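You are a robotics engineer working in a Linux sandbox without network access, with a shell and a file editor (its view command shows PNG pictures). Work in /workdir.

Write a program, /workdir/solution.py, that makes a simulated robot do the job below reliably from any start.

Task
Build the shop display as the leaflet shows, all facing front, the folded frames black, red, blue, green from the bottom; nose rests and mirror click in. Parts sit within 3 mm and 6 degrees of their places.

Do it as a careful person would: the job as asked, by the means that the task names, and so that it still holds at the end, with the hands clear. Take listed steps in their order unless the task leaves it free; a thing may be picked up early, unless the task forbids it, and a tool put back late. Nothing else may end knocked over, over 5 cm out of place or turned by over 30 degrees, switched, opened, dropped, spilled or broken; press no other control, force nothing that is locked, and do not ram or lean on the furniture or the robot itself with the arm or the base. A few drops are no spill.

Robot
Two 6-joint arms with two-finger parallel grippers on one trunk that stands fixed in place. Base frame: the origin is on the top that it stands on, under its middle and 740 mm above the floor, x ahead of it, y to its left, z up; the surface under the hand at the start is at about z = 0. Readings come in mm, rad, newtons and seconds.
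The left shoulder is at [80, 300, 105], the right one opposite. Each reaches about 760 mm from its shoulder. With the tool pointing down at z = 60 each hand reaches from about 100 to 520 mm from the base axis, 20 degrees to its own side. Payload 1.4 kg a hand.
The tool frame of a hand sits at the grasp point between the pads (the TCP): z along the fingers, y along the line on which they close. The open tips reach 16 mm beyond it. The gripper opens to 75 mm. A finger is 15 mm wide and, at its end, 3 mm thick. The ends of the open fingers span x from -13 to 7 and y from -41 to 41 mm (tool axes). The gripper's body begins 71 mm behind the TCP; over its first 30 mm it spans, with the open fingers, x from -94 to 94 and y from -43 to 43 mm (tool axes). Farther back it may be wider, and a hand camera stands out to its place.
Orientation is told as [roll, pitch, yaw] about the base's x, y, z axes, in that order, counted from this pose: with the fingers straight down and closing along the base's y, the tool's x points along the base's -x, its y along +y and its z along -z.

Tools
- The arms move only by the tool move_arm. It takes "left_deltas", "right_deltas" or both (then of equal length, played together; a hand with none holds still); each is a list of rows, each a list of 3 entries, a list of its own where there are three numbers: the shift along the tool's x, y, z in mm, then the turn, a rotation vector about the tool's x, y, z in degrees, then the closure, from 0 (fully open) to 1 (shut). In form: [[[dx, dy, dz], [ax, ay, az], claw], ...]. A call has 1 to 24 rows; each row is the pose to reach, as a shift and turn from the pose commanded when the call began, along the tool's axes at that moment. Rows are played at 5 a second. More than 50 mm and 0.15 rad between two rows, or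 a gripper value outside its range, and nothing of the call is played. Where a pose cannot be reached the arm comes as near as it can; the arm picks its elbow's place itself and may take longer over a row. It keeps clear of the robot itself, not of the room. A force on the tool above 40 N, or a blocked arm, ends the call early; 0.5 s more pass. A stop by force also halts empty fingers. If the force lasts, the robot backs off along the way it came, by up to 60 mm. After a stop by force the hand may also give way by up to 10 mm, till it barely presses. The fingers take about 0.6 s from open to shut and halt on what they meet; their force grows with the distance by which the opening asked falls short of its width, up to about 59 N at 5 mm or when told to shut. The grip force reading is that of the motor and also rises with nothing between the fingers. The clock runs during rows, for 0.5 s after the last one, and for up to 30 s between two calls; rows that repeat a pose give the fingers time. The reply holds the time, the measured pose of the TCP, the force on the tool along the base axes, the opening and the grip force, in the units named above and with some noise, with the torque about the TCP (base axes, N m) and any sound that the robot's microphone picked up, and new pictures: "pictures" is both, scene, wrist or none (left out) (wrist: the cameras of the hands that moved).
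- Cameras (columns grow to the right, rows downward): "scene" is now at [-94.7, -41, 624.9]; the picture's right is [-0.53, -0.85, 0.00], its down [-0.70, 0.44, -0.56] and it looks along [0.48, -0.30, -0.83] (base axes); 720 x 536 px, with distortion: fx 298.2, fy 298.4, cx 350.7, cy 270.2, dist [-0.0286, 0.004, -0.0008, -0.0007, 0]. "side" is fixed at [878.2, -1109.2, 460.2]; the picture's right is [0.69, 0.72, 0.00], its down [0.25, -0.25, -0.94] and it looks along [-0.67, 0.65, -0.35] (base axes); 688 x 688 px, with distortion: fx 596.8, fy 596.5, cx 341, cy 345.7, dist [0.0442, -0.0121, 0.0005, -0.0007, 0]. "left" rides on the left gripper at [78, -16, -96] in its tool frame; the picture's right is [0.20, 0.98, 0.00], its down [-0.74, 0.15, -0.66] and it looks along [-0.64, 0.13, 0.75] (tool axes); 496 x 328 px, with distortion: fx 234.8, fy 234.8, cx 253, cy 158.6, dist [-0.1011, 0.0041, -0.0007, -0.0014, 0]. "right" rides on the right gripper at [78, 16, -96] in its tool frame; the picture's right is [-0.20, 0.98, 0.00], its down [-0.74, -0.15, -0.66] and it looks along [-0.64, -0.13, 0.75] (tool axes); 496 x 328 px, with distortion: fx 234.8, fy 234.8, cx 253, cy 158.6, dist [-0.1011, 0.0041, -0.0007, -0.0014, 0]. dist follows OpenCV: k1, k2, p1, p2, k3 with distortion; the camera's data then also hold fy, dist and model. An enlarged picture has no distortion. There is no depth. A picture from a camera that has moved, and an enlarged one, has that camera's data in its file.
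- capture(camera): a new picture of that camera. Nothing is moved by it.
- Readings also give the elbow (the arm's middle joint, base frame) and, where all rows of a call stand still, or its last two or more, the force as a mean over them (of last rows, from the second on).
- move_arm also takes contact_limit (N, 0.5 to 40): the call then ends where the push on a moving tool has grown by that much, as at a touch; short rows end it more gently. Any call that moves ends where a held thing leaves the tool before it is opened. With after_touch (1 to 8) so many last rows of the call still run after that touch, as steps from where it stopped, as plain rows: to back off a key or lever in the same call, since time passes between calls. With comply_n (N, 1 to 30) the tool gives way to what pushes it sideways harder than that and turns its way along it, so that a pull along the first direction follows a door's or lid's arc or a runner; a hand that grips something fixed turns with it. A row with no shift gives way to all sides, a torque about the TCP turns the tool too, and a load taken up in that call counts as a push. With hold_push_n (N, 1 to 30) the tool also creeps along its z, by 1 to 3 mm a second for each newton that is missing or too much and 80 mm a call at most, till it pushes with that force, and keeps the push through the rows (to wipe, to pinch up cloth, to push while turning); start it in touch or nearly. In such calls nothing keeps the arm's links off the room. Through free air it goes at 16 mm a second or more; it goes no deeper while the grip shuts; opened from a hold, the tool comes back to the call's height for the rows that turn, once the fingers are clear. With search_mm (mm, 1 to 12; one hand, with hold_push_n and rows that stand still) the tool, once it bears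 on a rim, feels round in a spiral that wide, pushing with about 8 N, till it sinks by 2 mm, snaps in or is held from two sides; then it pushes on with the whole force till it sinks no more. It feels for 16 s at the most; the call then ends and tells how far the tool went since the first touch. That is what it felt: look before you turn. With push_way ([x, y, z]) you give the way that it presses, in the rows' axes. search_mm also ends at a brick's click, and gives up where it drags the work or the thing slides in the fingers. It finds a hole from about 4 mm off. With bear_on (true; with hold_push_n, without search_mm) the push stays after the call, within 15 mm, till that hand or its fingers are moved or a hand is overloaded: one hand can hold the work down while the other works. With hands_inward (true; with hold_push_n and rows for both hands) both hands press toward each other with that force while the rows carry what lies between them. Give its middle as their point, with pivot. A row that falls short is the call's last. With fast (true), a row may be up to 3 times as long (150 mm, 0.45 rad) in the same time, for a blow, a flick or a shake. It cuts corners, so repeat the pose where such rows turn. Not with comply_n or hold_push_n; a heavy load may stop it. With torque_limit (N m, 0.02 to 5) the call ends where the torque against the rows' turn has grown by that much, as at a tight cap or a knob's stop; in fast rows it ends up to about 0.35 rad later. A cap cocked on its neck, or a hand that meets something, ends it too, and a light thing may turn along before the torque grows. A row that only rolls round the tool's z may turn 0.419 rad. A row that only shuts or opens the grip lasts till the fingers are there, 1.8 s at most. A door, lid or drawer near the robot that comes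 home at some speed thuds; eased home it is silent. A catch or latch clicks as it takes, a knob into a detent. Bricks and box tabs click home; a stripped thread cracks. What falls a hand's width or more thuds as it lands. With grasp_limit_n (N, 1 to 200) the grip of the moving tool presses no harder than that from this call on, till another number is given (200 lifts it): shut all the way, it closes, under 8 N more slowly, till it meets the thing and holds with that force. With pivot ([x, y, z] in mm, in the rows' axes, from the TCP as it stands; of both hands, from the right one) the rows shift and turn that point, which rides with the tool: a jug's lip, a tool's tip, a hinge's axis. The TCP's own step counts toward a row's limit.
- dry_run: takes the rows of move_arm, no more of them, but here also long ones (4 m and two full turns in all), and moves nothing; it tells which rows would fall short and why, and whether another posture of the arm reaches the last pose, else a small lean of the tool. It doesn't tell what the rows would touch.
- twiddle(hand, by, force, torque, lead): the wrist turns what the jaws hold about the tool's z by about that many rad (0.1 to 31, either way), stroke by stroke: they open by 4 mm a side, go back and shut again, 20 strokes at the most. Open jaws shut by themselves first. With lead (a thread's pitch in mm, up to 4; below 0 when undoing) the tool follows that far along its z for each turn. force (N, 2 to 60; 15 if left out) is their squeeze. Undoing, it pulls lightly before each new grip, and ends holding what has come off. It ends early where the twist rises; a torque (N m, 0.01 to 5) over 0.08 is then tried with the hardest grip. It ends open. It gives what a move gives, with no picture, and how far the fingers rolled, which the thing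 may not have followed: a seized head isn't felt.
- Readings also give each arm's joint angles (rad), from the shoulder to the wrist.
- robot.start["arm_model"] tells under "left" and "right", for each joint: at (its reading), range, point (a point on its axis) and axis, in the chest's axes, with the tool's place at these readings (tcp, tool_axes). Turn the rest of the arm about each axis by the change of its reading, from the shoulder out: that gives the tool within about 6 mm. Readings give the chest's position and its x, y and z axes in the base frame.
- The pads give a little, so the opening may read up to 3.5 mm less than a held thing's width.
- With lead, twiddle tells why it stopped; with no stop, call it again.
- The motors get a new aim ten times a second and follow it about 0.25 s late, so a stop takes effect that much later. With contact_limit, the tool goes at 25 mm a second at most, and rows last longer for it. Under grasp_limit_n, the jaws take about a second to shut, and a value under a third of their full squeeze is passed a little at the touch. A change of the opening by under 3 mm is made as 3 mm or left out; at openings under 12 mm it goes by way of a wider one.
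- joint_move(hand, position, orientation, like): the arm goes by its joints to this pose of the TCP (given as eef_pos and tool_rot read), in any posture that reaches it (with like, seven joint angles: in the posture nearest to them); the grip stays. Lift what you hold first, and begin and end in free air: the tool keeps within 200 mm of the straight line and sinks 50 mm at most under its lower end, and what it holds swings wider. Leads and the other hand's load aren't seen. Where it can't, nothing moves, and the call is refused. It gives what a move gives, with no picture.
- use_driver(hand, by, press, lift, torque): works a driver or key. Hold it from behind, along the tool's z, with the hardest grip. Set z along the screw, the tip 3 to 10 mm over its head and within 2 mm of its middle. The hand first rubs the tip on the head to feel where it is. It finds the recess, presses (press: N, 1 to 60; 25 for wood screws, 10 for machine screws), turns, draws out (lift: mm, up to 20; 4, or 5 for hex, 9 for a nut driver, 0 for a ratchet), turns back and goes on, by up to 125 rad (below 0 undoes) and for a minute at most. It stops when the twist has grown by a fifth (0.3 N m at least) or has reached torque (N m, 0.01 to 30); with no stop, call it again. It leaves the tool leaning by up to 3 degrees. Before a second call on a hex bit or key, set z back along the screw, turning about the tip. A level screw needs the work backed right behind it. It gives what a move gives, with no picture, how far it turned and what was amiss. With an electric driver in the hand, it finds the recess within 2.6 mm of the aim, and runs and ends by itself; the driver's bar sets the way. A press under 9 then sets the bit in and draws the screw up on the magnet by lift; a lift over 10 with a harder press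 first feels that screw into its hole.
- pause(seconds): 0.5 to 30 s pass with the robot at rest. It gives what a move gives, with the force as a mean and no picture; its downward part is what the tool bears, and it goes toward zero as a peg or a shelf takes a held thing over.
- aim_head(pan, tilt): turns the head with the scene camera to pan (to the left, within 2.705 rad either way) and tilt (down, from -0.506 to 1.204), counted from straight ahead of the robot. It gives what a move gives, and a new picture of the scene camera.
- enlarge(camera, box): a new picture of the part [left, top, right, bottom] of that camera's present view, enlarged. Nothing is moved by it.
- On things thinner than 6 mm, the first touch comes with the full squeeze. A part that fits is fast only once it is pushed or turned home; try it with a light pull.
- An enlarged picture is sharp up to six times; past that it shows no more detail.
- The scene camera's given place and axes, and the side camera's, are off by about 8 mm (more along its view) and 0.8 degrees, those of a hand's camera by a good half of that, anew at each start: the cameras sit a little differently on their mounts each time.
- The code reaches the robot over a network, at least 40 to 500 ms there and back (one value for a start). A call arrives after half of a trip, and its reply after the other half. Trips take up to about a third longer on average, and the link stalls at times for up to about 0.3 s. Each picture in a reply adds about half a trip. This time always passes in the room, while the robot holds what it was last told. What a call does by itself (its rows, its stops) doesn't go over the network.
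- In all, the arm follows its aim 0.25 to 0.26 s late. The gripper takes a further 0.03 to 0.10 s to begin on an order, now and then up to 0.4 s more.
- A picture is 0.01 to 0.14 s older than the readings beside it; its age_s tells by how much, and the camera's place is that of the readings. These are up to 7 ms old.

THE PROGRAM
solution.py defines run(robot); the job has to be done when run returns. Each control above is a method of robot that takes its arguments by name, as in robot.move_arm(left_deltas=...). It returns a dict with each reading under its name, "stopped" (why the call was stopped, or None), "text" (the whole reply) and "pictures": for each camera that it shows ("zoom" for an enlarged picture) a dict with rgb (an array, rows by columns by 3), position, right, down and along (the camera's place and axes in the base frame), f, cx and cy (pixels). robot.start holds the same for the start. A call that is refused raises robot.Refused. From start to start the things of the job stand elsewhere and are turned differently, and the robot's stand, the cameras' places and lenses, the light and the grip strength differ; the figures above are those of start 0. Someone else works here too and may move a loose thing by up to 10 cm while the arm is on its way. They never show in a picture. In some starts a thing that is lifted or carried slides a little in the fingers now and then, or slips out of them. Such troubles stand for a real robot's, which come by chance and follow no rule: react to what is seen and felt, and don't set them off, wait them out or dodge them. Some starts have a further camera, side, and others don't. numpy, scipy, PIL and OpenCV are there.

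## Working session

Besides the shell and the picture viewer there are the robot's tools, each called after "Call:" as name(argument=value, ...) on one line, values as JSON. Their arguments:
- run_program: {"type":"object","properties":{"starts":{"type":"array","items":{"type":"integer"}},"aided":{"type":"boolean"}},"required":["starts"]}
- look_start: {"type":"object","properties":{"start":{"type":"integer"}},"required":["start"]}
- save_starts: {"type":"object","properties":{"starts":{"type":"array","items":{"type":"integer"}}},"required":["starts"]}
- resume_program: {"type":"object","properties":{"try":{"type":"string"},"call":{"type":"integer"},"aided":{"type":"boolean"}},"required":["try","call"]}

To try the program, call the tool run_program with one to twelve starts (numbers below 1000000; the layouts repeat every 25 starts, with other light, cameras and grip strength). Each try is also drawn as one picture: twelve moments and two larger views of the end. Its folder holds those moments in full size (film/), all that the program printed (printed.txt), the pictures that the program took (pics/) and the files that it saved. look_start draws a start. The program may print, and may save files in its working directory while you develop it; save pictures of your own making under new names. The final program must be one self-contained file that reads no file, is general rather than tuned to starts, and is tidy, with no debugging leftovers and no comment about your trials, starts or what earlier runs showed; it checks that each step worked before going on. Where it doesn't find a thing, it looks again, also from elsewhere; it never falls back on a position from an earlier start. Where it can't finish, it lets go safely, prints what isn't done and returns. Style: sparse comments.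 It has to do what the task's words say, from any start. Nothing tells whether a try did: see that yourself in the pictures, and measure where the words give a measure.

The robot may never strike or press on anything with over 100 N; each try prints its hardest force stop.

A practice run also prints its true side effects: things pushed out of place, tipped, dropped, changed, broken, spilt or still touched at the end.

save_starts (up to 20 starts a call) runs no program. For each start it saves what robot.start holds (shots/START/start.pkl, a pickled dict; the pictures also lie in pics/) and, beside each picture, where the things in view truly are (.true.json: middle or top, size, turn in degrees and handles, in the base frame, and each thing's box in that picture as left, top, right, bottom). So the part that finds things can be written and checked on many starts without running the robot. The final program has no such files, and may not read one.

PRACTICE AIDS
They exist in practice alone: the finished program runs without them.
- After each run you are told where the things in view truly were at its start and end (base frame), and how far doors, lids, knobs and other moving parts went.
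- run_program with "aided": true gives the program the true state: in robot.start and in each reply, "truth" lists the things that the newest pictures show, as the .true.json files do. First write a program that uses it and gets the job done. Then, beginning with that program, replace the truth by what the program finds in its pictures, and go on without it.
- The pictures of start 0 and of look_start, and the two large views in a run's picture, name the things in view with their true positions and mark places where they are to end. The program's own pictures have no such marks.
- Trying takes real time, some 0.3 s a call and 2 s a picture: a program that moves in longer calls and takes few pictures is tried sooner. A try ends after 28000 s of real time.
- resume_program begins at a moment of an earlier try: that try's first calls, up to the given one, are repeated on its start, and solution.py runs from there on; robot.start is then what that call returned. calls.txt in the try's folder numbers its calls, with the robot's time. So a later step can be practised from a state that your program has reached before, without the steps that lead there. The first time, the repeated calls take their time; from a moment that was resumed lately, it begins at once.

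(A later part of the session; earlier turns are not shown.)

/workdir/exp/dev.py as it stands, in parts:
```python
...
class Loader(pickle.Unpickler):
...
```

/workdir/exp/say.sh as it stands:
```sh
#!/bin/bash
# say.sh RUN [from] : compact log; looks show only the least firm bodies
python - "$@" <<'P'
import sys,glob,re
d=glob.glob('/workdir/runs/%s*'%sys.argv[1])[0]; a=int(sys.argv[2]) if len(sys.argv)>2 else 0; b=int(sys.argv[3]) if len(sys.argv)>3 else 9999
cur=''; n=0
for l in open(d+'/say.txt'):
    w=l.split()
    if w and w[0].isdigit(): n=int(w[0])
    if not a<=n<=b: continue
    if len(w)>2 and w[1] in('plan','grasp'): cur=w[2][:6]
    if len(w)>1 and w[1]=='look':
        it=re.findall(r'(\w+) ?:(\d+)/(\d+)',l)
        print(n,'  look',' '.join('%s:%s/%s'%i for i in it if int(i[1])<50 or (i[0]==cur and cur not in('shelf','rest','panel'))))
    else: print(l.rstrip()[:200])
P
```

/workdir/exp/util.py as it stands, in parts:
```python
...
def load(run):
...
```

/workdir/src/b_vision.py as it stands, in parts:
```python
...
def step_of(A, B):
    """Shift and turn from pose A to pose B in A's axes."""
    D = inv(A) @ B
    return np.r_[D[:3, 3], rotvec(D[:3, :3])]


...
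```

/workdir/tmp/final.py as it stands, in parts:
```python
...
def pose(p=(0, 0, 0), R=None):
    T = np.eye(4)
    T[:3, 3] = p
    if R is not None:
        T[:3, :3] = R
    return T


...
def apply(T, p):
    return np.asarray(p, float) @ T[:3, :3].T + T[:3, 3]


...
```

Call:
run_program(starts=[150,151,152,153,154,155,156,157,158,159,160,161])

```text
start 150: the program ran to its end; ended at 1840 s after 912 calls; force stops 0; side effects: none; picture: runs/039_start150/film.png
truly, at the start (base frame, mm): display plinth middle [316.0, -324.0, 10.0], turned 90.0 degrees; stepped side panel middle [283.0, -558.0, 91.0], turned 90.0 degrees; stepped side panel middle [283.0, -502.0, 91.0], turned 90.0 degrees; display shelf middle [400.0, -73.0, 6.0], turned 90.0 degrees; new square frame middle [275.0, -717.0, 21.0], turned 95.0 degrees; display shelf middle [336.0, -60.0, 6.0], turned 90.0 degrees; new oval frame middle [434.0, -629.0, 20.0], turned 92.0 degrees; display shelf middle [274.0, -72.0, 6.0], turned 89.0 degrees; new round frame middle [227.0, -694.0, 23.0], turned 79.0 degrees; display shelf middle [193.0, -58.0, 6.0], turned 88.0 degrees; new square frame middle [362.0, -717.0, 21.0], turned 94.0 degrees; header board middle [115.0, -65.0, 38.0], turned 90.0 degrees; name plate middle [115.0, -685.0, 21.0], turned 90.0 degrees; nose rest middle [205.0, 95.0, 20.0], turned 90.0 degrees; nose rest middle [270.0, 95.0, 20.0], turned 90.0 degrees; nose rest middle [335.0, 95.0, 20.0], turned 90.0 degrees
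truly, at the end (base frame, mm): display plinth middle [316.0, -324.0, 10.0], turned 90.0 degrees; stepped side panel middle [304.0, -422.0, 95.0], turned 90.0 degrees; stepped side panel middle [305.0, -256.0, 95.0], turned 90.0 degrees; display shelf middle [410.0, -339.0, 42.0], turned 90.0 degrees; new square frame middle [418.0, -339.0, 63.0], turned 90.0 degrees; display shelf middle [352.0, -340.0, 72.0], turned 90.0 degrees; new oval frame middle [360.0, -339.0, 92.0], turned 90.0 degrees; display shelf middle [294.0, -339.0, 102.0], turned 90.0 degrees; new round frame middle [301.0, -339.0, 125.0], turned 89.0 degrees; display shelf middle [235.0, -339.0, 132.0], turned 90.0 degrees; new square frame middle [243.0, -339.0, 153.0], turned 89.0 degrees; header board middle [188.0, -338.0, 194.0], turned 90.0 degrees; name plate middle [449.0, -341.0, 25.0], turned 90.0 degrees; nose rest middle [364.0, -340.0, 78.0], turned 89.0 degrees; nose rest middle [422.0, -339.0, 48.0], turned 90.0 degrees; nose rest middle [247.0, -339.0, 138.0], turned 89.0 degrees
trouble: the right arm was stopped: stopped in row 5 (right hand): the held thing left the tool; the commanded pose is now the measured one
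the display is built

start 151: the program ran to its end; ended at 2145 s after 1166 calls; force stops 0; side effects: none; picture: runs/039_start151/film.png
truly, at the start (base frame, mm): display plinth middle [313.0, -344.0, 10.0], turned 90.0 degrees; stepped side panel middle [283.0, -558.0, 91.0], turned 90.0 degrees; stepped side panel middle [283.0, -502.0, 91.0], turned 90.0 degrees; display shelf middle [420.0, -84.0, 6.0], turned 81.0 degrees; new square frame middle [236.0, -670.0, 21.0], turned 89.0 degrees; display shelf middle [325.0, -82.0, 6.0], turned 88.0 degrees; new oval frame middle [430.0, -654.0, 20.0], turned 90.0 degrees; display shelf middle [262.0, -60.0, 6.0], turned 90.0 degrees; new round frame middle [193.0, -688.0, 23.0], turned 91.0 degrees; display shelf middle [188.0, -67.0, 6.0], turned 93.0 degrees; new square frame middle [331.0, -733.0, 21.0], turned 59.0 degrees; header board middle [115.0, -65.0, 38.0], turned 90.0 degrees; name plate middle [115.0, -685.0, 21.0], turned 90.0 degrees; nose rest middle [205.0, 95.0, 20.0], turned 90.0 degrees; nose rest middle [270.0, 95.0, 20.0], turned 90.0 degrees; nose rest middle [335.0, 95.0, 20.0], turned 90.0 degrees
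truly, at the end (base frame, mm): display plinth middle [294.0, -329.0, 10.0], turned 93.0 degrees; stepped side panel middle [288.0, -427.0, 95.0], turned 93.0 degrees; stepped side panel middle [278.0, -262.0, 95.0], turned 93.0 degrees; display shelf middle [272.0, -345.0, 102.0], turned 94.0 degrees; new square frame middle [395.0, -339.0, 63.0], turned 93.0 degrees; display shelf middle [387.0, -339.0, 42.0], turned 94.0 degrees; new oval frame middle [337.0, -342.0, 92.0], turned 93.0 degrees; display shelf middle [330.0, -342.0, 72.0], turned 93.0 degrees; new round frame middle [279.0, -344.0, 125.0], turned 94.0 degrees; display shelf middle [214.0, -349.0, 132.0], turned 93.0 degrees; new square frame middle [221.0, -348.0, 153.0], turned 93.0 degrees; header board middle [167.0, -351.0, 194.0], turned 93.0 degrees; name plate middle [426.0, -336.0, 25.0], turned 93.0 degrees; nose rest middle [342.0, -341.0, 78.0], turned 93.0 degrees; nose rest middle [399.0, -338.0, 48.0], turned 93.0 degrees; nose rest middle [226.0, -348.0, 138.0], turned 93.0 degrees
trouble: the plinth is not where it was seen
trouble: the right arm was stopped: stopped in row 5 (right hand): the held thing left the tool; the commanded pose is now the measured one
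the display is built

start 152: the program ran to its end; ended at 1785 s after 1004 calls; force stops 0; side effects: none; picture: runs/039_start152/film.png
truly, at the start (base frame, mm): display plinth middle [272.0, -322.0, 10.0], turned 86.0 degrees; stepped side panel middle [283.0, -558.0, 91.0], turned 90.0 degrees; stepped side panel middle [283.0, -502.0, 91.0], turned 90.0 degrees; display shelf middle [415.0, -53.0, 6.0], turned 81.0 degrees; new square frame middle [235.0, -694.0, 21.0], turned 94.0 degrees; display shelf middle [328.0, -81.0, 6.0], turned 88.0 degrees; new oval frame middle [386.0, -671.0, 20.0], turned 80.0 degrees; display shelf middle [257.0, -40.0, 6.0], turned 89.0 degrees; new round frame middle [165.0, -667.0, 23.0], turned 80.0 degrees; display shelf middle [186.0, -80.0, 6.0], turned 92.0 degrees; new square frame middle [309.0, -719.0, 21.0], turned 101.0 degrees; header board middle [115.0, -65.0, 38.0], turned 90.0 degrees; name plate middle [115.0, -685.0, 21.0], turned 90.0 degrees; nose rest middle [205.0, 95.0, 20.0], turned 90.0 degrees; nose rest middle [270.0, 95.0, 20.0], turned 90.0 degrees; nose rest middle [335.0, 95.0, 20.0], turned 90.0 degrees
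truly, at the end (base frame, mm): display plinth middle [302.0, -345.0, 10.0], turned 90.0 degrees; stepped side panel middle [290.0, -443.0, 95.0], turned 90.0 degrees; stepped side panel middle [291.0, -277.0, 95.0], turned 90.0 degrees; display shelf middle [395.0, -361.0, 42.0], turned 89.0 degrees; new square frame middle [403.0, -361.0, 63.0], turned 89.0 degrees; display shelf middle [337.0, -360.0, 72.0], turned 90.0 degrees; new oval frame middle [345.0, -360.0, 92.0], turned 89.0 degrees; display shelf middle [279.0, -360.0, 102.0], turned 90.0 degrees; new round frame middle [286.0, -360.0, 125.0], turned 89.0 degrees; display shelf middle [221.0, -359.0, 132.0], turned 90.0 degrees; new square frame middle [229.0, -359.0, 153.0], turned 89.0 degrees; header board middle [174.0, -358.0, 194.0], turned 90.0 degrees; name plate middle [434.0, -361.0, 25.0], turned 90.0 degrees; nose rest middle [349.0, -360.0, 78.0], turned 89.0 degrees; nose rest middle [407.0, -361.0, 48.0], turned 89.0 degrees; nose rest middle [233.0, -359.0, 138.0], turned 88.0 degrees
trouble: the shelf is not where it was seen
the display is built

start 153: the program ran to its end; ended at 2036 s after 993 calls; force stops 0; side effects: none; picture: runs/039_start153/film.png
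truly, at the start (base frame, mm): display plinth middle [308.0, -345.0, 10.0], turned 87.0 degrees; stepped side panel middle [283.0, -558.0, 91.0], turned 90.0 degrees; stepped side panel middle [283.0, -502.0, 91.0], turned 90.0 degrees; display shelf middle [413.0, -79.0, 6.0], turned 92.0 degrees; new square frame middle [183.0, -691.0, 21.0], turned 75.0 degrees; display shelf middle [328.0, -63.0, 6.0], turned 91.0 degrees; new oval frame middle [421.0, -715.0, 20.0], turned 113.0 degrees; display shelf middle [255.0, -45.0, 6.0], turned 94.0 degrees; new round frame middle [237.0, -717.0, 23.0], turned 91.0 degrees; display shelf middle [171.0, -66.0, 6.0], turned 87.0 degrees; new square frame middle [330.0, -725.0, 21.0], turned 106.0 degrees; header board middle [115.0, -65.0, 38.0], turned 90.0 degrees; name plate middle [115.0, -685.0, 21.0], turned 90.0 degrees; nose rest middle [205.0, 95.0, 20.0], turned 90.0 degrees; nose rest middle [270.0, 95.0, 20.0], turned 90.0 degrees; nose rest middle [335.0, 95.0, 20.0], turned 90.0 degrees
truly, at the end (base frame, mm): display plinth middle [308.0, -345.0, 10.0], turned 87.0 degrees; stepped side panel middle [291.0, -442.0, 95.0], turned 87.0 degrees; stepped side panel middle [300.0, -276.0, 95.0], turned 87.0 degrees; display shelf middle [401.0, -365.0, 42.0], turned 87.0 degrees; new square frame middle [408.0, -366.0, 63.0], turned 87.0 degrees; display shelf middle [343.0, -362.0, 72.0], turned 87.0 degrees; new oval frame middle [350.0, -362.0, 92.0], turned 87.0 degrees; display shelf middle [227.0, -355.0, 132.0], turned 87.0 degrees; new round frame middle [292.0, -359.0, 125.0], turned 86.0 degrees; display shelf middle [285.0, -358.0, 102.0], turned 87.0 degrees; new square frame middle [235.0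, -355.0, 153.0], turned 86.0 degrees; header board middle [180.0, -351.0, 194.0], turned 87.0 degrees; name plate middle [439.0, -367.0, 25.0], turned 87.0 degrees; nose rest middle [355.0, -362.0, 78.0], turned 87.0 degrees; nose rest middle [413.0, -366.0, 48.0], turned 87.0 degrees; nose rest middle [239.0, -355.0, 138.0], turned 87.0 degrees
the display is built

start 154: the program ran to its end; ended at 1655 s after 923 calls; force stops 0; side effects: none; picture: runs/039_start154/film.png
truly, at the start (base frame, mm): display plinth middle [302.0, -313.0, 10.0], turned 87.0 degrees; stepped side panel middle [283.0, -558.0, 91.0], turned 90.0 degrees; stepped side panel middle [283.0, -502.0, 91.0], turned 90.0 degrees; display shelf middle [438.0, -61.0, 6.0], turned 92.0 degrees; new square frame middle [289.0, -734.0, 21.0], turned 72.0 degrees; display shelf middle [371.0, -51.0, 6.0], turned 87.0 degrees; new oval frame middle [425.0, -647.0, 20.0], turned 82.0 degrees; display shelf middle [277.0, -45.0, 6.0], turned 90.0 degrees; new round frame middle [200.0, -668.0, 23.0], turned 67.0 degrees; display shelf middle [211.0, -73.0, 6.0], turned 93.0 degrees; new square frame middle [363.0, -723.0, 21.0], turned 73.0 degrees; header board middle [115.0, -65.0, 38.0], turned 90.0 degrees; name plate middle [115.0, -685.0, 21.0], turned 90.0 degrees; nose rest middle [205.0, 95.0, 20.0], turned 90.0 degrees; nose rest middle [270.0, 95.0, 20.0], turned 90.0 degrees; nose rest middle [335.0, 95.0, 20.0], turned 90.0 degrees
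truly, at the end (base frame, mm): display plinth middle [300.0, -341.0, 10.0], turned 91.0 degrees; stepped side panel middle [287.0, -274.0, 95.0], turned 91.0 degrees; stepped side panel middle [290.0, -440.0, 95.0], turned 91.0 degrees; display shelf middle [394.0, -354.0, 42.0], turned 91.0 degrees; new square frame middle [401.0, -354.0, 63.0], turned 91.0 degrees; display shelf middle [336.0, -356.0, 72.0], turned 91.0 degrees; new oval frame middle [343.0, -355.0, 92.0], turned 91.0 degrees; display shelf middle [278.0, -357.0, 102.0], turned 91.0 degrees; new round frame middle [285.0, -357.0, 125.0], turned 91.0 degrees; display shelf middle [219.0, -357.0, 132.0], turned 91.0 degrees; new square frame middle [227.0, -358.0, 153.0], turned 91.0 degrees; header board middle [173.0, -358.0, 194.0], turned 91.0 degrees; name plate middle [433.0, -355.0, 25.0], turned 91.0 degrees; nose rest middle [348.0, -356.0, 78.0], turned 91.0 degrees; nose rest middle [406.0, -354.0, 48.0], turned 91.0 degrees; nose rest middle [231.0, -357.0, 138.0], turned 91.0 degrees
the display is built

start 155: the program ran to its end; ended at 1973 s after 1020 calls; force stops 0; side effects: none; picture: runs/039_start155/film.png
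truly, at the start (base frame, mm): display plinth middle [294.0, -319.0, 10.0], turned 85.0 degrees; stepped side panel middle [283.0, -558.0, 91.0], turned 90.0 degrees; stepped side panel middle [283.0, -502.0, 91.0], turned 90.0 degrees; display shelf middle [432.0, -68.0, 6.0], turned 89.0 degrees; new square frame middle [273.0, -665.0, 21.0], turned 87.0 degrees; display shelf middle [357.0, -72.0, 6.0], turned 86.0 degrees; new oval frame middle [424.0, -660.0, 20.0], turned 89.0 degrees; display shelf middle [270.0, -70.0, 6.0], turned 97.0 degrees; new round frame middle [205.0, -673.0, 23.0], turned 74.0 degrees; display shelf middle [187.0, -74.0, 6.0], turned 95.0 degrees; new square frame middle [377.0, -720.0, 21.0], turned 98.0 degrees; header board middle [115.0, -65.0, 38.0], turned 90.0 degrees; name plate middle [115.0, -685.0, 21.0], turned 90.0 degrees; nose rest middle [205.0, 95.0, 20.0], turned 90.0 degrees; nose rest middle [270.0, 95.0, 20.0], turned 90.0 degrees; nose rest middle [335.0, 95.0, 20.0], turned 90.0 degrees
truly, at the end (base frame, mm): display plinth middle [294.0, -340.0, 10.0], turned 91.0 degrees; stepped side panel middle [284.0, -438.0, 95.0], turned 91.0 degrees; stepped side panel middle [280.0, -272.0, 95.0], turned 91.0 degrees; display shelf middle [271.0, -355.0, 102.0], turned 91.0 degrees; new square frame middle [396.0, -352.0, 63.0], turned 91.0 degrees; display shelf middle [387.0, -353.0, 42.0], turned 91.0 degrees; new oval frame middle [337.0, -354.0, 92.0], turned 91.0 degrees; display shelf middle [330.0, -354.0, 72.0], turned 91.0 degrees; new round frame middle [279.0, -355.0, 125.0], turned 92.0 degrees; display shelf middle [213.0, -356.0, 132.0], turned 91.0 degrees; new square frame middle [220.0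, -357.0, 153.0], turned 91.0 degrees; header board middle [166.0, -357.0, 194.0], turned 92.0 degrees; name plate middle [426.0, -351.0, 25.0], turned 92.0 degrees; nose rest middle [342.0, -353.0, 78.0], turned 91.0 degrees; nose rest middle [399.0, -352.0, 48.0], turned 91.0 degrees; nose rest middle [225.0, -356.0, 138.0], turned 91.0 degrees
the display is built

start 156: the program ran to its end; ended at 1982 s after 1071 calls; force stops 0; side effects: none; picture: runs/039_start156/film.png
truly, at the start (base frame, mm): display plinth middle [305.0, -325.0, 10.0], turned 92.0 degrees; stepped side panel middle [283.0, -558.0, 91.0], turned 90.0 degrees; stepped side panel middle [283.0, -502.0, 91.0], turned 90.0 degrees; display shelf middle [403.0, -73.0, 6.0], turned 90.0 degrees; new square frame middle [269.0, -733.0, 21.0], turned 103.0 degrees; display shelf middle [333.0, -79.0, 6.0], turned 88.0 degrees; new oval frame middle [402.0, -738.0, 20.0], turned 96.0 degrees; display shelf middle [256.0, -68.0, 6.0], turned 93.0 degrees; new round frame middle [188.0, -692.0, 23.0], turned 102.0 degrees; display shelf middle [188.0, -60.0, 6.0], turned 90.0 degrees; new square frame middle [363.0, -665.0, 21.0], turned 90.0 degrees; header board middle [115.0, -65.0, 38.0], turned 90.0 degrees; name plate middle [115.0, -685.0, 21.0], turned 90.0 degrees; nose rest middle [205.0, 95.0, 20.0], turned 90.0 degrees; nose rest middle [270.0, 95.0, 20.0], turned 90.0 degrees; nose rest middle [335.0, 95.0, 20.0], turned 90.0 degrees
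truly, at the end (base frame, mm): display plinth middle [305.0, -325.0, 10.0], turned 92.0 degrees; stepped side panel middle [296.0, -423.0, 95.0], turned 92.0 degrees; stepped side panel middle [291.0, -257.0, 95.0], turned 92.0 degrees; display shelf middle [398.0, -336.0, 42.0], turned 92.0 degrees; new square frame middle [406.0, -336.0, 63.0], turned 92.0 degrees; display shelf middle [340.0, -338.0, 72.0], turned 92.0 degrees; new oval frame middle [347.0, -338.0, 92.0], turned 92.0 degrees; display shelf middle [283.0, -340.0, 102.0], turned 92.0 degrees; new round frame middle [290.0, -340.0, 125.0], turned 92.0 degrees; display shelf middle [225.0, -342.0, 132.0], turned 92.0 degrees; new square frame middle [231.0, -342.0, 153.0], turned 92.0 degrees; header board middle [177.0, -344.0, 194.0], turned 92.0 degrees; name plate middle [437.0, -335.0, 25.0], turned 92.0 degrees; nose rest middle [352.0, -338.0, 78.0], turned 91.0 degrees; nose rest middle [410.0, -335.0, 48.0], turned 92.0 degrees; nose rest middle [237.0, -342.0, 138.0], turned 92.0 degrees
the display is built

start 157: the program ran to its end; ended at 2497 s after 1029 calls; force stops 0; side effects: none; picture: runs/039_start157/film.png
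truly, at the start (base frame, mm): display plinth middle [285.0, -322.0, 10.0], turned 96.0 degrees; stepped side panel middle [283.0, -558.0, 91.0], turned 90.0 degrees; stepped side panel middle [283.0, -502.0, 91.0], turned 90.0 degrees; display shelf middle [413.0, -63.0, 6.0], turned 88.0 degrees; new square frame middle [299.0, -712.0, 21.0], turned 84.0 degrees; display shelf middle [337.0, -67.0, 6.0], turned 89.0 degrees; new oval frame middle [442.0, -681.0, 20.0], turned 86.0 degrees; display shelf middle [261.0, -62.0, 6.0], turned 98.0 degrees; new round frame middle [203.0, -671.0, 23.0], turned 66.0 degrees; display shelf middle [181.0, -70.0, 6.0], turned 94.0 degrees; new square frame middle [375.0, -728.0, 21.0], turned 81.0 degrees; header board middle [115.0, -65.0, 38.0], turned 90.0 degrees; name plate middle [115.0, -685.0, 21.0], turned 90.0 degrees; nose rest middle [205.0, 95.0, 20.0], turned 90.0 degrees; nose rest middle [270.0, 95.0, 20.0], turned 90.0 degrees; nose rest middle [335.0, 95.0, 20.0], turned 90.0 degrees
truly, at the end (base frame, mm): display plinth middle [285.0, -322.0, 10.0], turned 96.0 degrees; stepped side panel middle [266.0, -255.0, 95.0], turned 96.0 degrees; stepped side panel middle [284.0, -420.0, 95.0], turned 96.0 degrees; display shelf middle [264.0, -339.0, 102.0], turned 96.0 degrees; new square frame middle [387.0, -326.0, 63.0], turned 96.0 degrees; display shelf middle [379.0, -327.0, 42.0], turned 96.0 degrees; new oval frame middle [330.0, -332.0, 92.0], turned 97.0 degrees; display shelf middle [322.0, -333.0, 72.0], turned 96.0 degrees; new round frame middle [271.0, -337.0, 125.0], turned 96.0 degrees; display shelf middle [207.0, -345.0, 132.0], turned 96.0 degrees; new square frame middle [214.0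, -344.0, 153.0], turned 97.0 degrees; header board middle [160.0, -350.0, 194.0], turned 96.0 degrees; name plate middle [418.0, -322.0, 25.0], turned 96.0 degrees; nose rest middle [334.0, -332.0, 78.0], turned 96.0 degrees; nose rest middle [391.0, -325.0, 48.0], turned 96.0 degrees; nose rest middle [219.0, -344.0, 138.0], turned 96.0 degrees
the display is built

start 158: the program ran to its end; ended at 2068 s after 1045 calls; force stops 0; side effects: none; picture: runs/039_start158/film.png
truly, at the start (base frame, mm): display plinth middle [298.0, -322.0, 10.0], turned 88.0 degrees; stepped side panel middle [283.0, -558.0, 91.0], turned 90.0 degrees; stepped side panel middle [283.0, -502.0, 91.0], turned 90.0 degrees; display shelf middle [429.0, -66.0, 6.0], turned 86.0 degrees; new square frame middle [277.0, -664.0, 21.0], turned 101.0 degrees; display shelf middle [338.0, -68.0, 6.0], turned 87.0 degrees; new oval frame middle [444.0, -627.0, 20.0], turned 86.0 degrees; display shelf middle [261.0, -42.0, 6.0], turned 85.0 degrees; new round frame middle [219.0, -663.0, 23.0], turned 102.0 degrees; display shelf middle [174.0, -38.0, 6.0], turned 90.0 degrees; new square frame middle [354.0, -701.0, 21.0], turned 100.0 degrees; header board middle [115.0, -65.0, 38.0], turned 90.0 degrees; name plate middle [115.0, -685.0, 21.0], turned 90.0 degrees; nose rest middle [205.0, 95.0, 20.0], turned 90.0 degrees; nose rest middle [270.0, 95.0, 20.0], turned 90.0 degrees; nose rest middle [335.0, 95.0, 20.0], turned 90.0 degrees
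truly, at the end (base frame, mm): display plinth middle [298.0, -343.0, 10.0], turned 94.0 degrees; stepped side panel middle [293.0, -442.0, 95.0], turned 94.0 degrees; stepped side panel middle [282.0, -276.0, 95.0], turned 94.0 degrees; display shelf middle [392.0, -352.0, 42.0], turned 94.0 degrees; new square frame middle [401.0, -352.0, 63.0], turned 93.0 degrees; display shelf middle [334.0, -356.0, 72.0], turned 94.0 degrees; new oval frame middle [342.0, -355.0, 92.0], turned 94.0 degrees; display shelf middle [277.0, -360.0, 102.0], turned 94.0 degrees; new round frame middle [285.0, -360.0, 125.0], turned 94.0 degrees; display shelf middle [218.0, -363.0, 132.0], turned 94.0 degrees; new square frame middle [227.0, -362.0, 153.0], turned 94.0 degrees; header board middle [172.0, -365.0, 194.0], turned 94.0 degrees; name plate middle [431.0, -350.0, 25.0], turned 94.0 degrees; nose rest middle [346.0, -355.0, 78.0], turned 94.0 degrees; nose rest middle [404.0, -351.0, 48.0], turned 93.0 degrees; nose rest middle [230.0, -362.0, 138.0], turned 92.0 degrees
the display is built

start 159: the program ran to its end; ended at 2164 s after 1136 calls; force stops 0; side effects: none; picture: runs/039_start159/film.png
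truly, at the start (base frame, mm): display plinth middle [266.0, -331.0, 10.0], turned 89.0 degrees; stepped side panel middle [283.0, -558.0, 91.0], turned 90.0 degrees; stepped side panel middle [283.0, -502.0, 91.0], turned 90.0 degrees; display shelf middle [410.0, -67.0, 6.0], turned 96.0 degrees; new square frame middle [261.0, -698.0, 21.0], turned 71.0 degrees; display shelf middle [329.0, -76.0, 6.0], turned 85.0 degrees; new oval frame middle [420.0, -723.0, 20.0], turned 85.0 degrees; display shelf middle [256.0, -74.0, 6.0], turned 92.0 degrees; new round frame middle [185.0, -686.0, 23.0], turned 94.0 degrees; display shelf middle [188.0, -82.0, 6.0], turned 91.0 degrees; new square frame middle [362.0, -673.0, 21.0], turned 77.0 degrees; header board middle [115.0, -65.0, 38.0], turned 90.0 degrees; name plate middle [115.0, -685.0, 21.0], turned 90.0 degrees; nose rest middle [205.0, 95.0, 20.0], turned 90.0 degrees; nose rest middle [270.0, 95.0, 20.0], turned 90.0 degrees; nose rest middle [335.0, 95.0, 20.0], turned 90.0 degrees
truly, at the end (base frame, mm): display plinth middle [296.0, -344.0, 10.0], turned 91.0 degrees; stepped side panel middle [283.0, -276.0, 95.0], turned 91.0 degrees; stepped side panel middle [285.0, -442.0, 95.0], turned 91.0 degrees; display shelf middle [389.0, -358.0, 42.0], turned 91.0 degrees; new square frame middle [397.0, -358.0, 63.0], turned 90.0 degrees; display shelf middle [331.0, -359.0, 72.0], turned 91.0 degrees; new oval frame middle [338.0, -359.0, 92.0], turned 91.0 degrees; display shelf middle [274.0, -359.0, 102.0], turned 91.0 degrees; new round frame middle [281.0, -360.0, 125.0], turned 90.0 degrees; display shelf middle [216.0, -360.0, 132.0], turned 91.0 degrees; new square frame middle [222.0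, -360.0, 153.0], turned 90.0 degrees; header board middle [169.0, -360.0, 194.0], turned 91.0 degrees; name plate middle [428.0, -358.0, 25.0], turned 91.0 degrees; nose rest middle [343.0, -359.0, 78.0], turned 90.0 degrees; nose rest middle [401.0, -358.0, 48.0], turned 90.0 degrees; nose rest middle [228.0, -360.0, 138.0], turned 90.0 degrees
the display is built

start 160: the program ran to its end; ended at 1793 s after 928 calls; force stops 0; side effects: none; picture: runs/039_start160/film.png
truly, at the start (base frame, mm): display plinth middle [276.0, -339.0, 10.0], turned 94.0 degrees; stepped side panel middle [283.0, -558.0, 91.0], turned 90.0 degrees; stepped side panel middle [283.0, -502.0, 91.0], turned 90.0 degrees; display shelf middle [417.0, -81.0, 6.0], turned 82.0 degrees; new square frame middle [267.0, -687.0, 21.0], turned 73.0 degrees; display shelf middle [338.0, -42.0, 6.0], turned 91.0 degrees; new oval frame middle [439.0, -638.0, 20.0], turned 91.0 degrees; display shelf middle [269.0, -80.0, 6.0], turned 95.0 degrees; new round frame middle [205.0, -679.0, 23.0], turned 98.0 degrees; display shelf middle [177.0, -83.0, 6.0], turned 95.0 degrees; new square frame middle [358.0, -699.0, 21.0], turned 110.0 degrees; header board middle [115.0, -65.0, 38.0], turned 90.0 degrees; name plate middle [115.0, -685.0, 21.0], turned 90.0 degrees; nose rest middle [205.0, 95.0, 20.0], turned 90.0 degrees; nose rest middle [270.0, 95.0, 20.0], turned 90.0 degrees; nose rest middle [335.0, 95.0, 20.0], turned 90.0 degrees
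truly, at the end (base frame, mm): display plinth middle [312.0, -343.0, 10.0], turned 92.0 degrees; stepped side panel middle [304.0, -441.0, 95.0], turned 92.0 degrees; stepped side panel middle [297.0, -275.0, 95.0], turned 92.0 degrees; display shelf middle [406.0, -354.0, 42.0], turned 92.0 degrees; new square frame middle [413.0, -354.0, 63.0], turned 92.0 degrees; display shelf middle [348.0, -357.0, 72.0], turned 92.0 degrees; new oval frame middle [356.0, -356.0, 92.0], turned 92.0 degrees; display shelf middle [290.0, -359.0, 102.0], turned 92.0 degrees; new round frame middle [299.0, -358.0, 125.0], turned 92.0 degrees; display shelf middle [232.0, -361.0, 132.0], turned 92.0 degrees; new square frame middle [240.0, -360.0, 153.0], turned 93.0 degrees; header board middle [185.0, -362.0, 194.0], turned 92.0 degrees; name plate middle [445.0, -353.0, 25.0], turned 92.0 degrees; nose rest middle [360.0, -356.0, 78.0], turned 92.0 degrees; nose rest middle [418.0, -354.0, 48.0], turned 92.0 degrees; nose rest middle [244.0, -360.0, 138.0], turned 92.0 degrees
trouble: the shelf is not where it was seen
the display is built

start 161: the program ran to its end; ended at 1709 s after 929 calls; force stops 0; side effects: none; picture: runs/039_start161/film.png
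truly, at the start (base frame, mm): display plinth middle [285.0, -345.0, 10.0], turned 89.0 degrees; stepped side panel middle [283.0, -558.0, 91.0], turned 90.0 degrees; stepped side panel middle [283.0, -502.0, 91.0], turned 90.0 degrees; display shelf middle [432.0, -50.0, 6.0], turned 87.0 degrees; new square frame middle [308.0, -711.0, 21.0], turned 93.0 degrees; display shelf middle [340.0, -110.0, 6.0], turned 95.0 degrees; new oval frame middle [416.0, -703.0, 20.0], turned 118.0 degrees; display shelf middle [259.0, -69.0, 6.0], turned 92.0 degrees; new round frame middle [203.0, -668.0, 23.0], turned 83.0 degrees; display shelf middle [195.0, -48.0, 6.0], turned 90.0 degrees; new square frame middle [271.0, -738.0, 21.0], turned 93.0 degrees; header board middle [115.0, -65.0, 38.0], turned 90.0 degrees; name plate middle [115.0, -685.0, 21.0], turned 90.0 degrees; nose rest middle [205.0, 95.0, 20.0], turned 90.0 degrees; nose rest middle [270.0, 95.0, 20.0], turned 90.0 degrees; nose rest middle [335.0, 95.0, 20.0], turned 90.0 degrees
truly, at the end (base frame, mm): display plinth middle [300.0, -346.0, 10.0], turned 91.0 degrees; stepped side panel middle [287.0, -278.0, 95.0], turned 91.0 degrees; stepped side panel middle [290.0, -444.0, 95.0], turned 91.0 degrees; display shelf middle [393.0, -360.0, 42.0], turned 91.0 degrees; new square frame middle [401.0, -359.0, 63.0], turned 91.0 degrees; display shelf middle [336.0, -360.0, 72.0], turned 91.0 degrees; new oval frame middle [343.0, -361.0, 92.0], turned 91.0 degrees; display shelf middle [278.0, -362.0, 102.0], turned 91.0 degrees; new round frame middle [285.0, -361.0, 125.0], turned 91.0 degrees; display shelf middle [220.0, -362.0, 132.0], turned 91.0 degrees; new square frame middle [227.0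, -362.0, 153.0], turned 91.0 degrees; header board middle [172.0, -363.0, 194.0], turned 91.0 degrees; name plate middle [433.0, -359.0, 25.0], turned 91.0 degrees; nose rest middle [348.0, -360.0, 78.0], turned 91.0 degrees; nose rest middle [405.0, -359.0, 48.0], turned 91.0 degrees; nose rest middle [232.0, -362.0, 138.0], turned 91.0 degrees
the display is built
```

```bash
cd /workdir; python exp/sum.py 039 | sed -E 's/\{[0-9]+ found [0-9] (black|red|blue|green)[^}]*\}//g; s/\[[0-9]+ (expect[a-z]*|calibrate)\]//g' | tr -s ' '; cat exp/chk.py
```

```text
## 039_start150
 [18 panel0]hs [54 panel1]hs [92 shelf0]hs [134 shelf1] !153 the right arm was stopped: stopped in row 5 (right hand): the held thi! {162 found 0 shelf [353.59 -74.28 0.11] -2.19} hs
[201 shelf2]hs [236 shelf3]hs [272 rest0]hpppppS [317 rest1]hppppS [359 rest2]hppS [407 rest3]hppS [447 plate0] hs
[535 stage0] [535 stage1] [535 stage2] [535 stage3] Rhs [572 header0]hhs [660 mirror0]hppppS [702 frame0]hhs [755 frame1]hs [806 frame2]hs [847 frame3]hs
[891 review]True 1.07 0.48True 0.95 0.32True 1.03 0.54True 1.06 0.58True 0.54 0.51
## 039_start151
 [18 panel0] !45 the plinth is not where it was seen! ? {60 found 0 plinth [ 245.14 -328.37 19.97] -0.28} hs [79 panel1]hDDDDDDDDDs
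[152 shelf0]hs [187 shelf1]hs [233 shelf2] Rhshs [310 shelf3] !329 the right arm was stopped: stopped in row 5 (right hand): the held thi! {338 found 0 shelf [192.45 -74.12 0.21] 2.97} hs
[381 rest0]hppppS [426 rest1]hpppS [476 rest2] RhShpppppS [573 rest3]hhpppS [638 plate0] hs
[742 stage0] [742 stage1] Rhs [784 stage2] [784 stage3] Rhs [826 header0]hhs [910 mirror0]hppS [951 frame0]hs [1003 frame1]hs [1044 frame2]hs [1092 frame3]hhs
[1145 review]True 0.34 0.36True 1.14 0.32True 0.79 0.40True 1.26 0.60True 1.27 0.39
## 039_start152
 [18 panel0]hs [60 panel1]hDDDDDDs [120 shelf0]hs [163 shelf1]hs [200 shelf2]hs [244 shelf3]? !252 the shelf is not where it was seen! {282 found 2 shelf [282.98 -70.39 -0.29] 7.04} hs
[320 rest0]hppppS [367 rest1]hppppS [411 rest2]hpppppS [456 rest3]hppS [502 plate0] hs
[596 stage0] [596 stage1] Rhs [639 stage2] [639 stage3] [639 header0]hhhs [733 mirror0]hpppS [777 frame0]hs [831 frame1]hhs [890 frame2]hs [930 frame3]hs
[983 review]True 0.64 0.54True 0.61 0.34True 0.77 0.13True 0.62 0.34True 0.72 0.75
## 039_start153
 [18 panel0]hs [58 panel1]hs [100 shelf0]hs [149 shelf1]hs [185 shelf2]hs [224 shelf3]hs [261 rest0]hpppS [315 rest1]hpppppS
[356 rest2]hppS [406 rest3]hpppps {463 tamp} pppp [486 plate0] hs
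[572 stage0] [572 stage1] [572 stage2] [572 stage3] Rhs [615 header0]hhhs [725 mirror0]hppS [770 frame0]hs [821 frame1]hs [870 frame2]hs [923 frame3]hs
[972 review]True 0.88 0.47True 0.84 0.24True 0.63 0.32True 0.78 0.28True 1.06 0.48
## 039_start154
 [18 panel0]hs [57 panel1]hDDDDDDs [118 shelf0]hs [163 shelf1]hs [200 shelf2]hs [241 shelf3]hs [276 rest0]hppS [321 rest1]hppS
[361 rest2]hpppS [405 rest3]hppS [445 plate0] hs
[530 stage0] [530 stage1] Rhs [570 stage2] [570 stage3] Rhs [612 header0]hhs [691 mirror0]hppS [728 frame0]hs [773 frame1]hs [817 frame2]hs [860 frame3]hs
[902 review]True 0.49 0.41True 0.29 0.26True 0.54 0.46True 1.04 0.64True 1.05 0.22
## 039_start155
 [18 panel0]hs [60 panel1]hDDDDDDs [122 shelf0]hs [157 shelf1]hs [191 shelf2]hs [235 shelf3]hs [275 rest0]hpppS [320 rest1]hpppS
[358 rest2]hpppS [415 rest3]hpppps {466 tamp} ppppp [489 plate0] hs
[583 stage0] [583 stage1] Rhs [623 stage2] [623 stage3] Rhs [667 header0]hhhs [765 mirror0]hpppS [812 frame0]hhs [863 frame1]hs [912 frame2]hs [956 frame3]hs
[999 review]True 0.57 0.42True 0.88 0.29True 0.86 0.22True 0.97 0.59True 0.91 0.34
## 039_start156
 [18 panel0]hs [58 panel1]hs [95 shelf0]hs [142 shelf1]hs [178 shelf2]hs [215 shelf3]hs [252 rest0]hppppS [307 rest1]hppppS
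[358 rest2]hppppS [404 rest3]hpppps {462 tamp} ppppp [484 plate0] hs
[568 stage0] [568 stage1] Rhs [610 stage2] [610 stage3] [610 header0]hhhs [706 mirror0]hhhhppppS [828 frame0]hs [881 frame1]hs [930 frame2]hhs [984 frame3]hhs
[1050 review]True 0.38 0.48True 0.42 0.22True 1.20 0.47True 0.90 0.45True 1.21 0.16
## 039_start157
 [18 panel0]hs [64 panel1]hhs [112 shelf0]hs [154 shelf1]hs [193 shelf2] Rhshs [269 shelf3]hs [301 rest0]hpppS [351 rest1]hpppS
[395 rest2]hpppS [444 rest3]hpppps {497 tamp} ppp [517 plate0] hs
[612 stage0] [612 stage1] Rhs [656 stage2] [656 stage3] Rhs [697 header0]hhs [786 mirror0]hppppS [828 frame0]hs [873 frame1]hs [916 frame2]hhs [967 frame3]hs
[1008 review]True 0.48 0.40True 0.38 0.23True 0.79 0.49True 1.11 0.63True 0.92 0.64
## 039_start158
 [18 panel0]hs [59 panel1]hDDDDDDs [129 shelf0]hs [179 shelf1]hs [226 shelf2]hs [267 shelf3]hs [300 rest0]hhppS [361 rest1]hpppS
[406 rest2]hpppppS [454 rest3]hppppps {509 tamp} ppppp [530 plate0] hhs
[641 stage0] [641 stage1] Rhs [687 stage2] [687 stage3] [687 header0]hhs [778 mirror0]hpppS [824 frame0]hs [873 frame1]hs [917 frame2]hhs [972 frame3]hs
[1024 review]True 1.09 0.42True 0.59 0.27True 0.88 0.79True 1.21 0.50True 0.72 0.34
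## 039_start159
 [18 panel0]hs [57 panel1]hDDDDDs [128 shelf0]hs [170 shelf1]hs [208 shelf2]hs [255 shelf3]hs [295 rest0]hppS [336 rest1]hpppS
[387 rest2]hppppps {443 tamp} ppppppp {472 tamp} pppp [492 rest3]hppS [541 plate0] hhs
[639 stage0] [639 stage1] Rhs [679 stage2] [679 stage3] Rhs [719 header0]hhhhhhhs [866 mirror0]hppppS [925 frame0]hs [969 frame1]hs [1011 frame2]hs [1061 frame3]hhs
[1115 review]True 0.52 0.38True 0.20 0.22True 0.97 0.79True 1.31 1.06True 1.38 0.23
## 039_start160
 [18 panel0]hs [58 panel1]hDDDDDs [118 shelf0]hs [160 shelf1]hs [201 shelf2]? !209 the shelf is not where it was seen! {214 found 0 shelf [ 266.98 -114.55 -0.03] 2.97} hs
[253 shelf3]hs [294 rest0]hppS [338 rest1]hpppS [382 rest2]hppS [422 rest3]hppppS [466 plate0] hs
[549 stage0] [549 stage1] Rhs [593 stage2] [593 stage3] [593 header0]hhhs [681 mirror0]hppppS [725 frame0]hs [772 frame1]hs [816 frame2]hs [861 frame3]hs
[906 review]True 0.19 0.39True 0.32 0.33True 0.66 0.30True 1.18 0.57True 0.81 0.46
## 039_start161
 [18 panel0]hs [60 panel1]hDDDDDs [120 shelf0]hs [168 shelf1]hs [207 shelf2]hs [244 shelf3]hs [286 rest0]hppppS [333 rest1]hppS
[372 rest2]hpppS [418 rest3]hppS [464 plate0] hs
[551 stage0] [551 stage1] [551 stage2] [551 stage3] [551 header0]hhhs [671 mirror0]hppppS [709 frame0]hs [756 frame1]hs [799 frame2]hs [847 frame3]hhs [908 review]True 0.73 0.49True 1.07 0.12True 0.76 0.36True 0.39 0.55True 1.16 0.30
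"""Reads 'truly, at the end' lines on stdin; prints each part's offset from its seat in the plinth's axes."""
import sys,re,numpy as np
def check(things):
    p,pyaw=[(m,t) for n,m,t in things if 'plinth' in n][0]
    lv=[(93.6-58*k,-15,22+30*k+20) for k in range(4)]
    seats={'panel':[(-11.5,68,95),(-11.5,-98,95)],'shelf':lv,'header':[(-127.5,-15,194)],'plate':[(132,-15,25.5)],
           'rest':[(x+12,y,z+6) for x,y,z in lv],'frame':[(x+7.7,y,z+dz) for (x,y,z),dz in zip(lv,(21,20,23,21))]}
    sh=sorted([m for n,m,t in things if 'shelf' in n],key=lambda m:m[2])
    yaw=np.radians(pyaw-90)
    if len(sh)==4 and sh[0][2]>30:
        y2=np.arctan2(*np.polyfit(range(4),-np.array(sh)[:,1::-1],1)[0]); yaw=np.clip(y2,yaw-0.009,yaw+0.009)
    R=np.array([[np.cos(yaw),-np.sin(yaw),0],[np.sin(yaw),np.cos(yaw),0],[0,0,1]])
    out=[]
    for n,m,t in things:
        k=next((k for k in seats if k in n),None)
        if not k: continue
        l=R.T@(np.array(m)-[p[0],p[1],0]); d=min((l-s for s in seats[k]),key=np.linalg.norm)
        out.append((np.linalg.norm(d),k,d,t-pyaw))
    return out
if __name__=='__main__':
  for line in sys.stdin:
    things=[(n.strip(),eval(m),float(t)) for n,m,t in re.findall(r'([a-z ]+) middle (\[.*?\]), turned (-?[\d.]+)',line)]
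    if not things: continue
    out=check(things)
    print(line.split()[0],len(out),'parts; worst:',' '.join('%s %.1f[%.1f %.1f %.1f]'%(k,e,*d) for e,k,d,t in sorted(out,key=lambda o:-o[0])[:3]),'turn',max(abs(o[3]) for o in out))
```

```bash
cd /workdir; exp/say.sh 039_start159 410 492 | grep -v look; echo; exp/say.sh 039_start159 735 866 | grep -v look; echo; exp/say.sh 039_start156 715 828 | grep -v look; echo;  exp/say.sh 039_start161 570 671 | grep -v look
```

```text
410 held [0.4 0.2 0.4 | -0.2 0.1 0.2]
427 hover 0 [0. 0.] [-0.0 -0.2 -0.4 | -0.4 0.1 0.3] [0.3  0.24 0.27]
429 dipped [-0.34 -0.47 -3.31] [-1.4 -0.5  0.5]
430 lowered [0.2 -0.3 1.8 | 0.2 -0.1 0.1] [ 1.  -0.6  2.7]
431 press 14 [ 279.6  -359.43  121.14] [-1.6  0.1 -0.3]
432 press 20 [ 279.44 -359.89  121.17] [0.3 0.5 0.5]
433 press 26 [ 279.24 -359.76  121.23] [-0.2  0.4  1.2]
434 press 32 [ 278.81 -359.88  121.22] [-0.6  0.3  1.3]
436 press 32 [ 279.11 -358.99  121.11] [-1.  -0.6  0.8]
443 seated rest [0.2 -0.2 1.3 | 0.0 0.1 0.0] 1.00
443 note tamp
460 press 14 [ 289.44 -358.77  136.78] [-0.5  0.7  0.3]
461 press 20 [ 289.66 -358.77  136.56] [-0.8 -1.3  0.7]
462 press 26 [ 290.   -358.56  136.34] [-0.3 -1.   2.7]
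463 press 32 [ 289.97 -358.99  135.52] [-0.4 -0.7  6.8]
465 press 38 [ 290.1  -358.85  135.83] [ 0.  -0.3  5.8]
467 press 44 [ 290.16 -358.73  135.75] [-1.3 -0.4  4.8]
469 press 44 [ 290.08 -358.9   135.85] [-0.3  0.1  4.9]
472 note tamp
487 press 14 [ 287.01 -355.96  138.63] [ 0.4 -0.5  3.1]
488 press 20 [ 286.97 -356.17  138.49] [-0.6 -0.1  2.9]
489 press 26 [ 286.95 -356.49  138.59] [-0.3  0.6  2.4]
490 press 32 [ 286.92 -355.46  137.38] [-0.7 -0.2  1.2] snap
492 == 11 install rest 3
492 plan rest 5.75 [334.97  95.53  13.63]

736 held [0.2 0.8 0.8 | 0.8 -0.2 -0.0]
751 grasp header [-0.1 -1.0 0.2 | -0.0 0.2 0.3]
752 closed 3.10
778 hover 0 [0. 0.] [-0.5 0.7 -0.4 | 0.2 0.1 -0.5] [0.82 0.46 1.25]
779 dipped [-1.36 -0.37 -1.61] [-0.4  2.4  0.1]
790 hover 0 [0. 0.] [-2.8 0.3 -2.5 | 0.1 -0.5 -0.1] [0.73 0.49 1.21]
792 dipped [-0.98 -0.38  0.65] [-0.8  2.6  0.5]
801 hover 0 [0. 0.] [2.1 0.5 1.3 | 0.3 0.1 -0.3] [0.67 0.43 1.18]
803 dipped [-2.5  -0.27  0.45] [-1.1  2.7  0.4]
810 hover 0 [0. 0.] [1.5 0.4 0.6 | 0.3 0.1 -0.3] [0.67 0.43 1.18]
813 dipped [-1.7  -0.72  0.56] [-0.6  1.8  1.4]
822 hover 0 [0. 0.] [1.3 0.3 0.7 | 0.2 -0.0 -0.3] [0.66 0.44 1.15]
825 dipped [-2.09 -0.5   1.01] [0.3 2.1 0.8]
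840 hover 0 [0. 0.] [-1.2 -0.1 -0.7 | -0.0 0.1 0.3] [0.72 0.51 1.19]
843 dipped [-1.88 -1.36  0.71] [-0.5  1.4  1. ]
857 hover 0 [0. 0.] [0.4 -0.5 0.6 | -0.2 0.2 0.3] [0.7  0.49 1.18]
860 dipped [-0.31 -0.42  0.74] [-0.8  0.3  1.2]
866 seated header [0.0 -0.3 0.3 | -0.0 -0.4 0.1] 1.00
866 == 19 install mirror 0
866 plan mirror 7.00 [140.96  95.43  13.53]

721 grasp mirror [-0.4 -0.2 -0.1 | 1.6 -0.3 0.3]
722 closed 8.40
726 held [0.3 1.2 -0.4 | 0.3 -0.1 0.0]
742 hover 0 [0. 0.] [-2.4 -0.4 0.1 | 0.8 0.2 1.2] [0.41 0.36 0.57]
745 dipped [ 0.79 -2.87  2.72] [-1.   3.   2.8]
775 hover 0 [0. 0.] [-2.8 0.8 3.1 | -0.0 1.4 -0.2] [0.52 0.42 0.78]
778 dipped [ 0.05 -0.78  2.07] [-1.1  2.8  2.1]
793 hover 0 [0.  0.5] [-0.8 0.6 4.1 | 0.2 1.5 -0.2] [0.52 0.42 0.8 ]
796 dipped [ 0.19 -1.65  1.06] [-1.2  2.2  1.5]
818 hover 0 [0.  0.5] [-3.4 1.0 0.6 | 0.0 0.8 -0.3] [0.6  0.57 0.71]
819 dipped [-1.36  0.7  -3.47] [-0.4  1.6  0.2]
820 lowered [-1.6 -0.0 3.2 | -0.0 0.2 -0.2] [ 1.4 -3.1  2.3]
821 press 14 [ 198.5  -217.6   200.86] [-0.6  0.3 -0.7]
822 press 20 [ 199.46 -217.45  200.64] [0.3 0.6 0.2]
823 press 26 [ 198.1  -217.54  200.69] [0.5 0.  0.8]
824 press 32 [ 195.82 -214.53  192.05] [ 1.  -5.4  1.1] snap
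828 seated mirror [0.0 0.0 0.0 | 0.0 0.0 0.0] 1.00 snap
828 == 20 install frame 0
828 plan black 7.00 [ 271.85 -736.92   -0.07]

588 grasp header [-0.8 0.4 -0.6 | 0.2 -0.4 -0.8]
589 closed 3.00
636 hover 0 [0. 0.] [0.1 0.5 0.2 | 0.2 0.2 -0.5] [0.93 0.4  1.33]
637 dipped [-0.32 -0.08 -7.16] [-1.3  3.  -1.2]
651 hover 0 [0. 0.] [-0.8 -1.3 -1.1 | 0.2 -0.1 0.2] [0.79 0.52 1.26]
653 dipped [-0.93  0.43  0.86] [0.5 1.5 1.3]
662 hover 0 [0. 0.] [2.2 0.1 1.1 | -0.0 0.1 -0.1] [0.71 0.47 1.2 ]
665 dipped [-1.26 -0.14  0.55] [0.2 3.1 0.7]
671 seated header [0.6 -1.1 -1.1 | -0.4 -0.3 -0.2] 1.00
671 == 19 install mirror 0
671 plan mirror 7.00 [142.17  93.5   13.52]
```

```bash
cd /workdir/exp; cat > sl.py <<'E'
from lib import *
import sys
for d in sorted(glob.glob('/workdir/runs/%s_*'%sys.argv[1])):
    out=[]; last=None
    for f in sorted(glob.glob(d+'/state_*.pkl')):
        rig,views,shown=Loader(open(f,'rb')).load()
        a=[a for a in rig.arms if a.load and a.load.parent is a.hand]
        if not a: last=None; continue
        a=a[0]; T=a.load.T@pose(apply(a.hold.T,[0,0,8]))
        if last is not None and last[0]==(a.load.name,a.side):
            s=step_of(last[1],T)
            if np.abs(s[:3]).max()>2 or np.abs(s[3:]).max()>0.04: out.append('%s %s %s'%(f[-8:-4],a.load.name,fmt(s)))
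        last=(a.load.name,a.side),T
    print(d[-12:],out)
def fmt(w): pass
E
sed -i '1a def fmt(w): return "[%.1f %.1f %.1f | %.1f %.1f %.1f]" % (*w[:3], *np.degrees(w[3:]))' sl.py; sed -i '$d' sl.py; time python sl.py '03[789]'
```

```text
037_start108 ['0104 panel [1.5 -0.1 -2.1 | 0.2 -0.1 0.1]']
037_start132 ['0849 header [0.0 -0.1 -0.1 | 2.6 -0.3 -0.3]']
037_start133 []
/038_start12 ['0415 rest [0.2 -0.3 -5.6 | -0.3 0.6 0.5]']
/038_start13 ['0197 shelf [-0.2 0.3 -2.0 | 0.4 -0.1 0.0]', '0636 header [-0.1 -0.4 0.1 | 2.9 -0.2 -0.3]']
/038_start14 []
/038_start15 []
/038_start16 ['0602 red [0.9 -0.5 -0.5 | -0.5 -2.5 -1.4]']
/038_start17 ['0402 rest [0.2 0.0 2.4 | 0.4 0.6 -0.3]', '0832 red [-0.2 -1.5 0.1 | -0.1 -1.5 6.6]', '0951 red [-0.5 0.6 -0.3 | -2.5 -2.6 -0.7]', '1016 red [-0.1 0.2 -0.2 | -4.0 -1.4 0.6]', '1028 red [-0.4 0.0 -1.1 | -3.5 -5.4 1.1]', '1059 red [-0.6 0.0 -0.5 | -1.1 -3.2 0.3]', '1076 red [-2.7 -9.4 -4.5 | -1.2 0.9 -3.2]', '1101 red [-0.3 3.2 1.1 | -2.7 1.2 -1.8]']
/038_start18 []
/038_start19 ['0647 header [0.0 0.3 -0.2 | 3.5 -0.2 -0.4]']
/038_start20 ['0204 shelf [-0.0 0.2 -2.2 | 0.1 0.0 -0.1]', '0651 header [-0.9 -1.8 -2.5 | -2.9 -0.2 0.2]', '0655 header [0.2 0.7 -2.7 | -0.3 -0.2 -0.2]']
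/038_start21 []
/038_start22 []
/038_start23 []
039_start150 ['0733 black [1.2 -0.4 -0.7 | -0.2 -0.1 -2.5]']
039_start151 ['0051 panel [0.1 -0.0 -0.5 | -0.1 -2.5 -0.2]', '0363 shelf [-0.1 0.3 -0.1 | -2.8 0.1 0.0]', '0773 red [1.3 -0.2 0.2 | 0.2 -2.0 -2.6]']
039_start152 []
039_start153 ['0135 shelf [0.0 0.8 -2.4 | 1.2 -0.2 -0.1]', '0391 rest [0.3 0.1 2.3 | -0.1 0.4 0.3]']
039_start154 []
039_start155 []
039_start156 []
039_start157 []
039_start158 []
039_start159 ['0241 shelf [-0.1 0.1 -2.2 | 1.3 0.1 -0.4]', '0709 green [1.2 -0.1 -0.5 | -0.1 -0.4 -2.6]']
039_start160 []
039_start161 ['0156 shelf [-0.1 -0.1 -0.2 | 3.7 -0.0 -0.4]']
real	0m9.140s
user	0m5.460s
sys	0m1.563s
```

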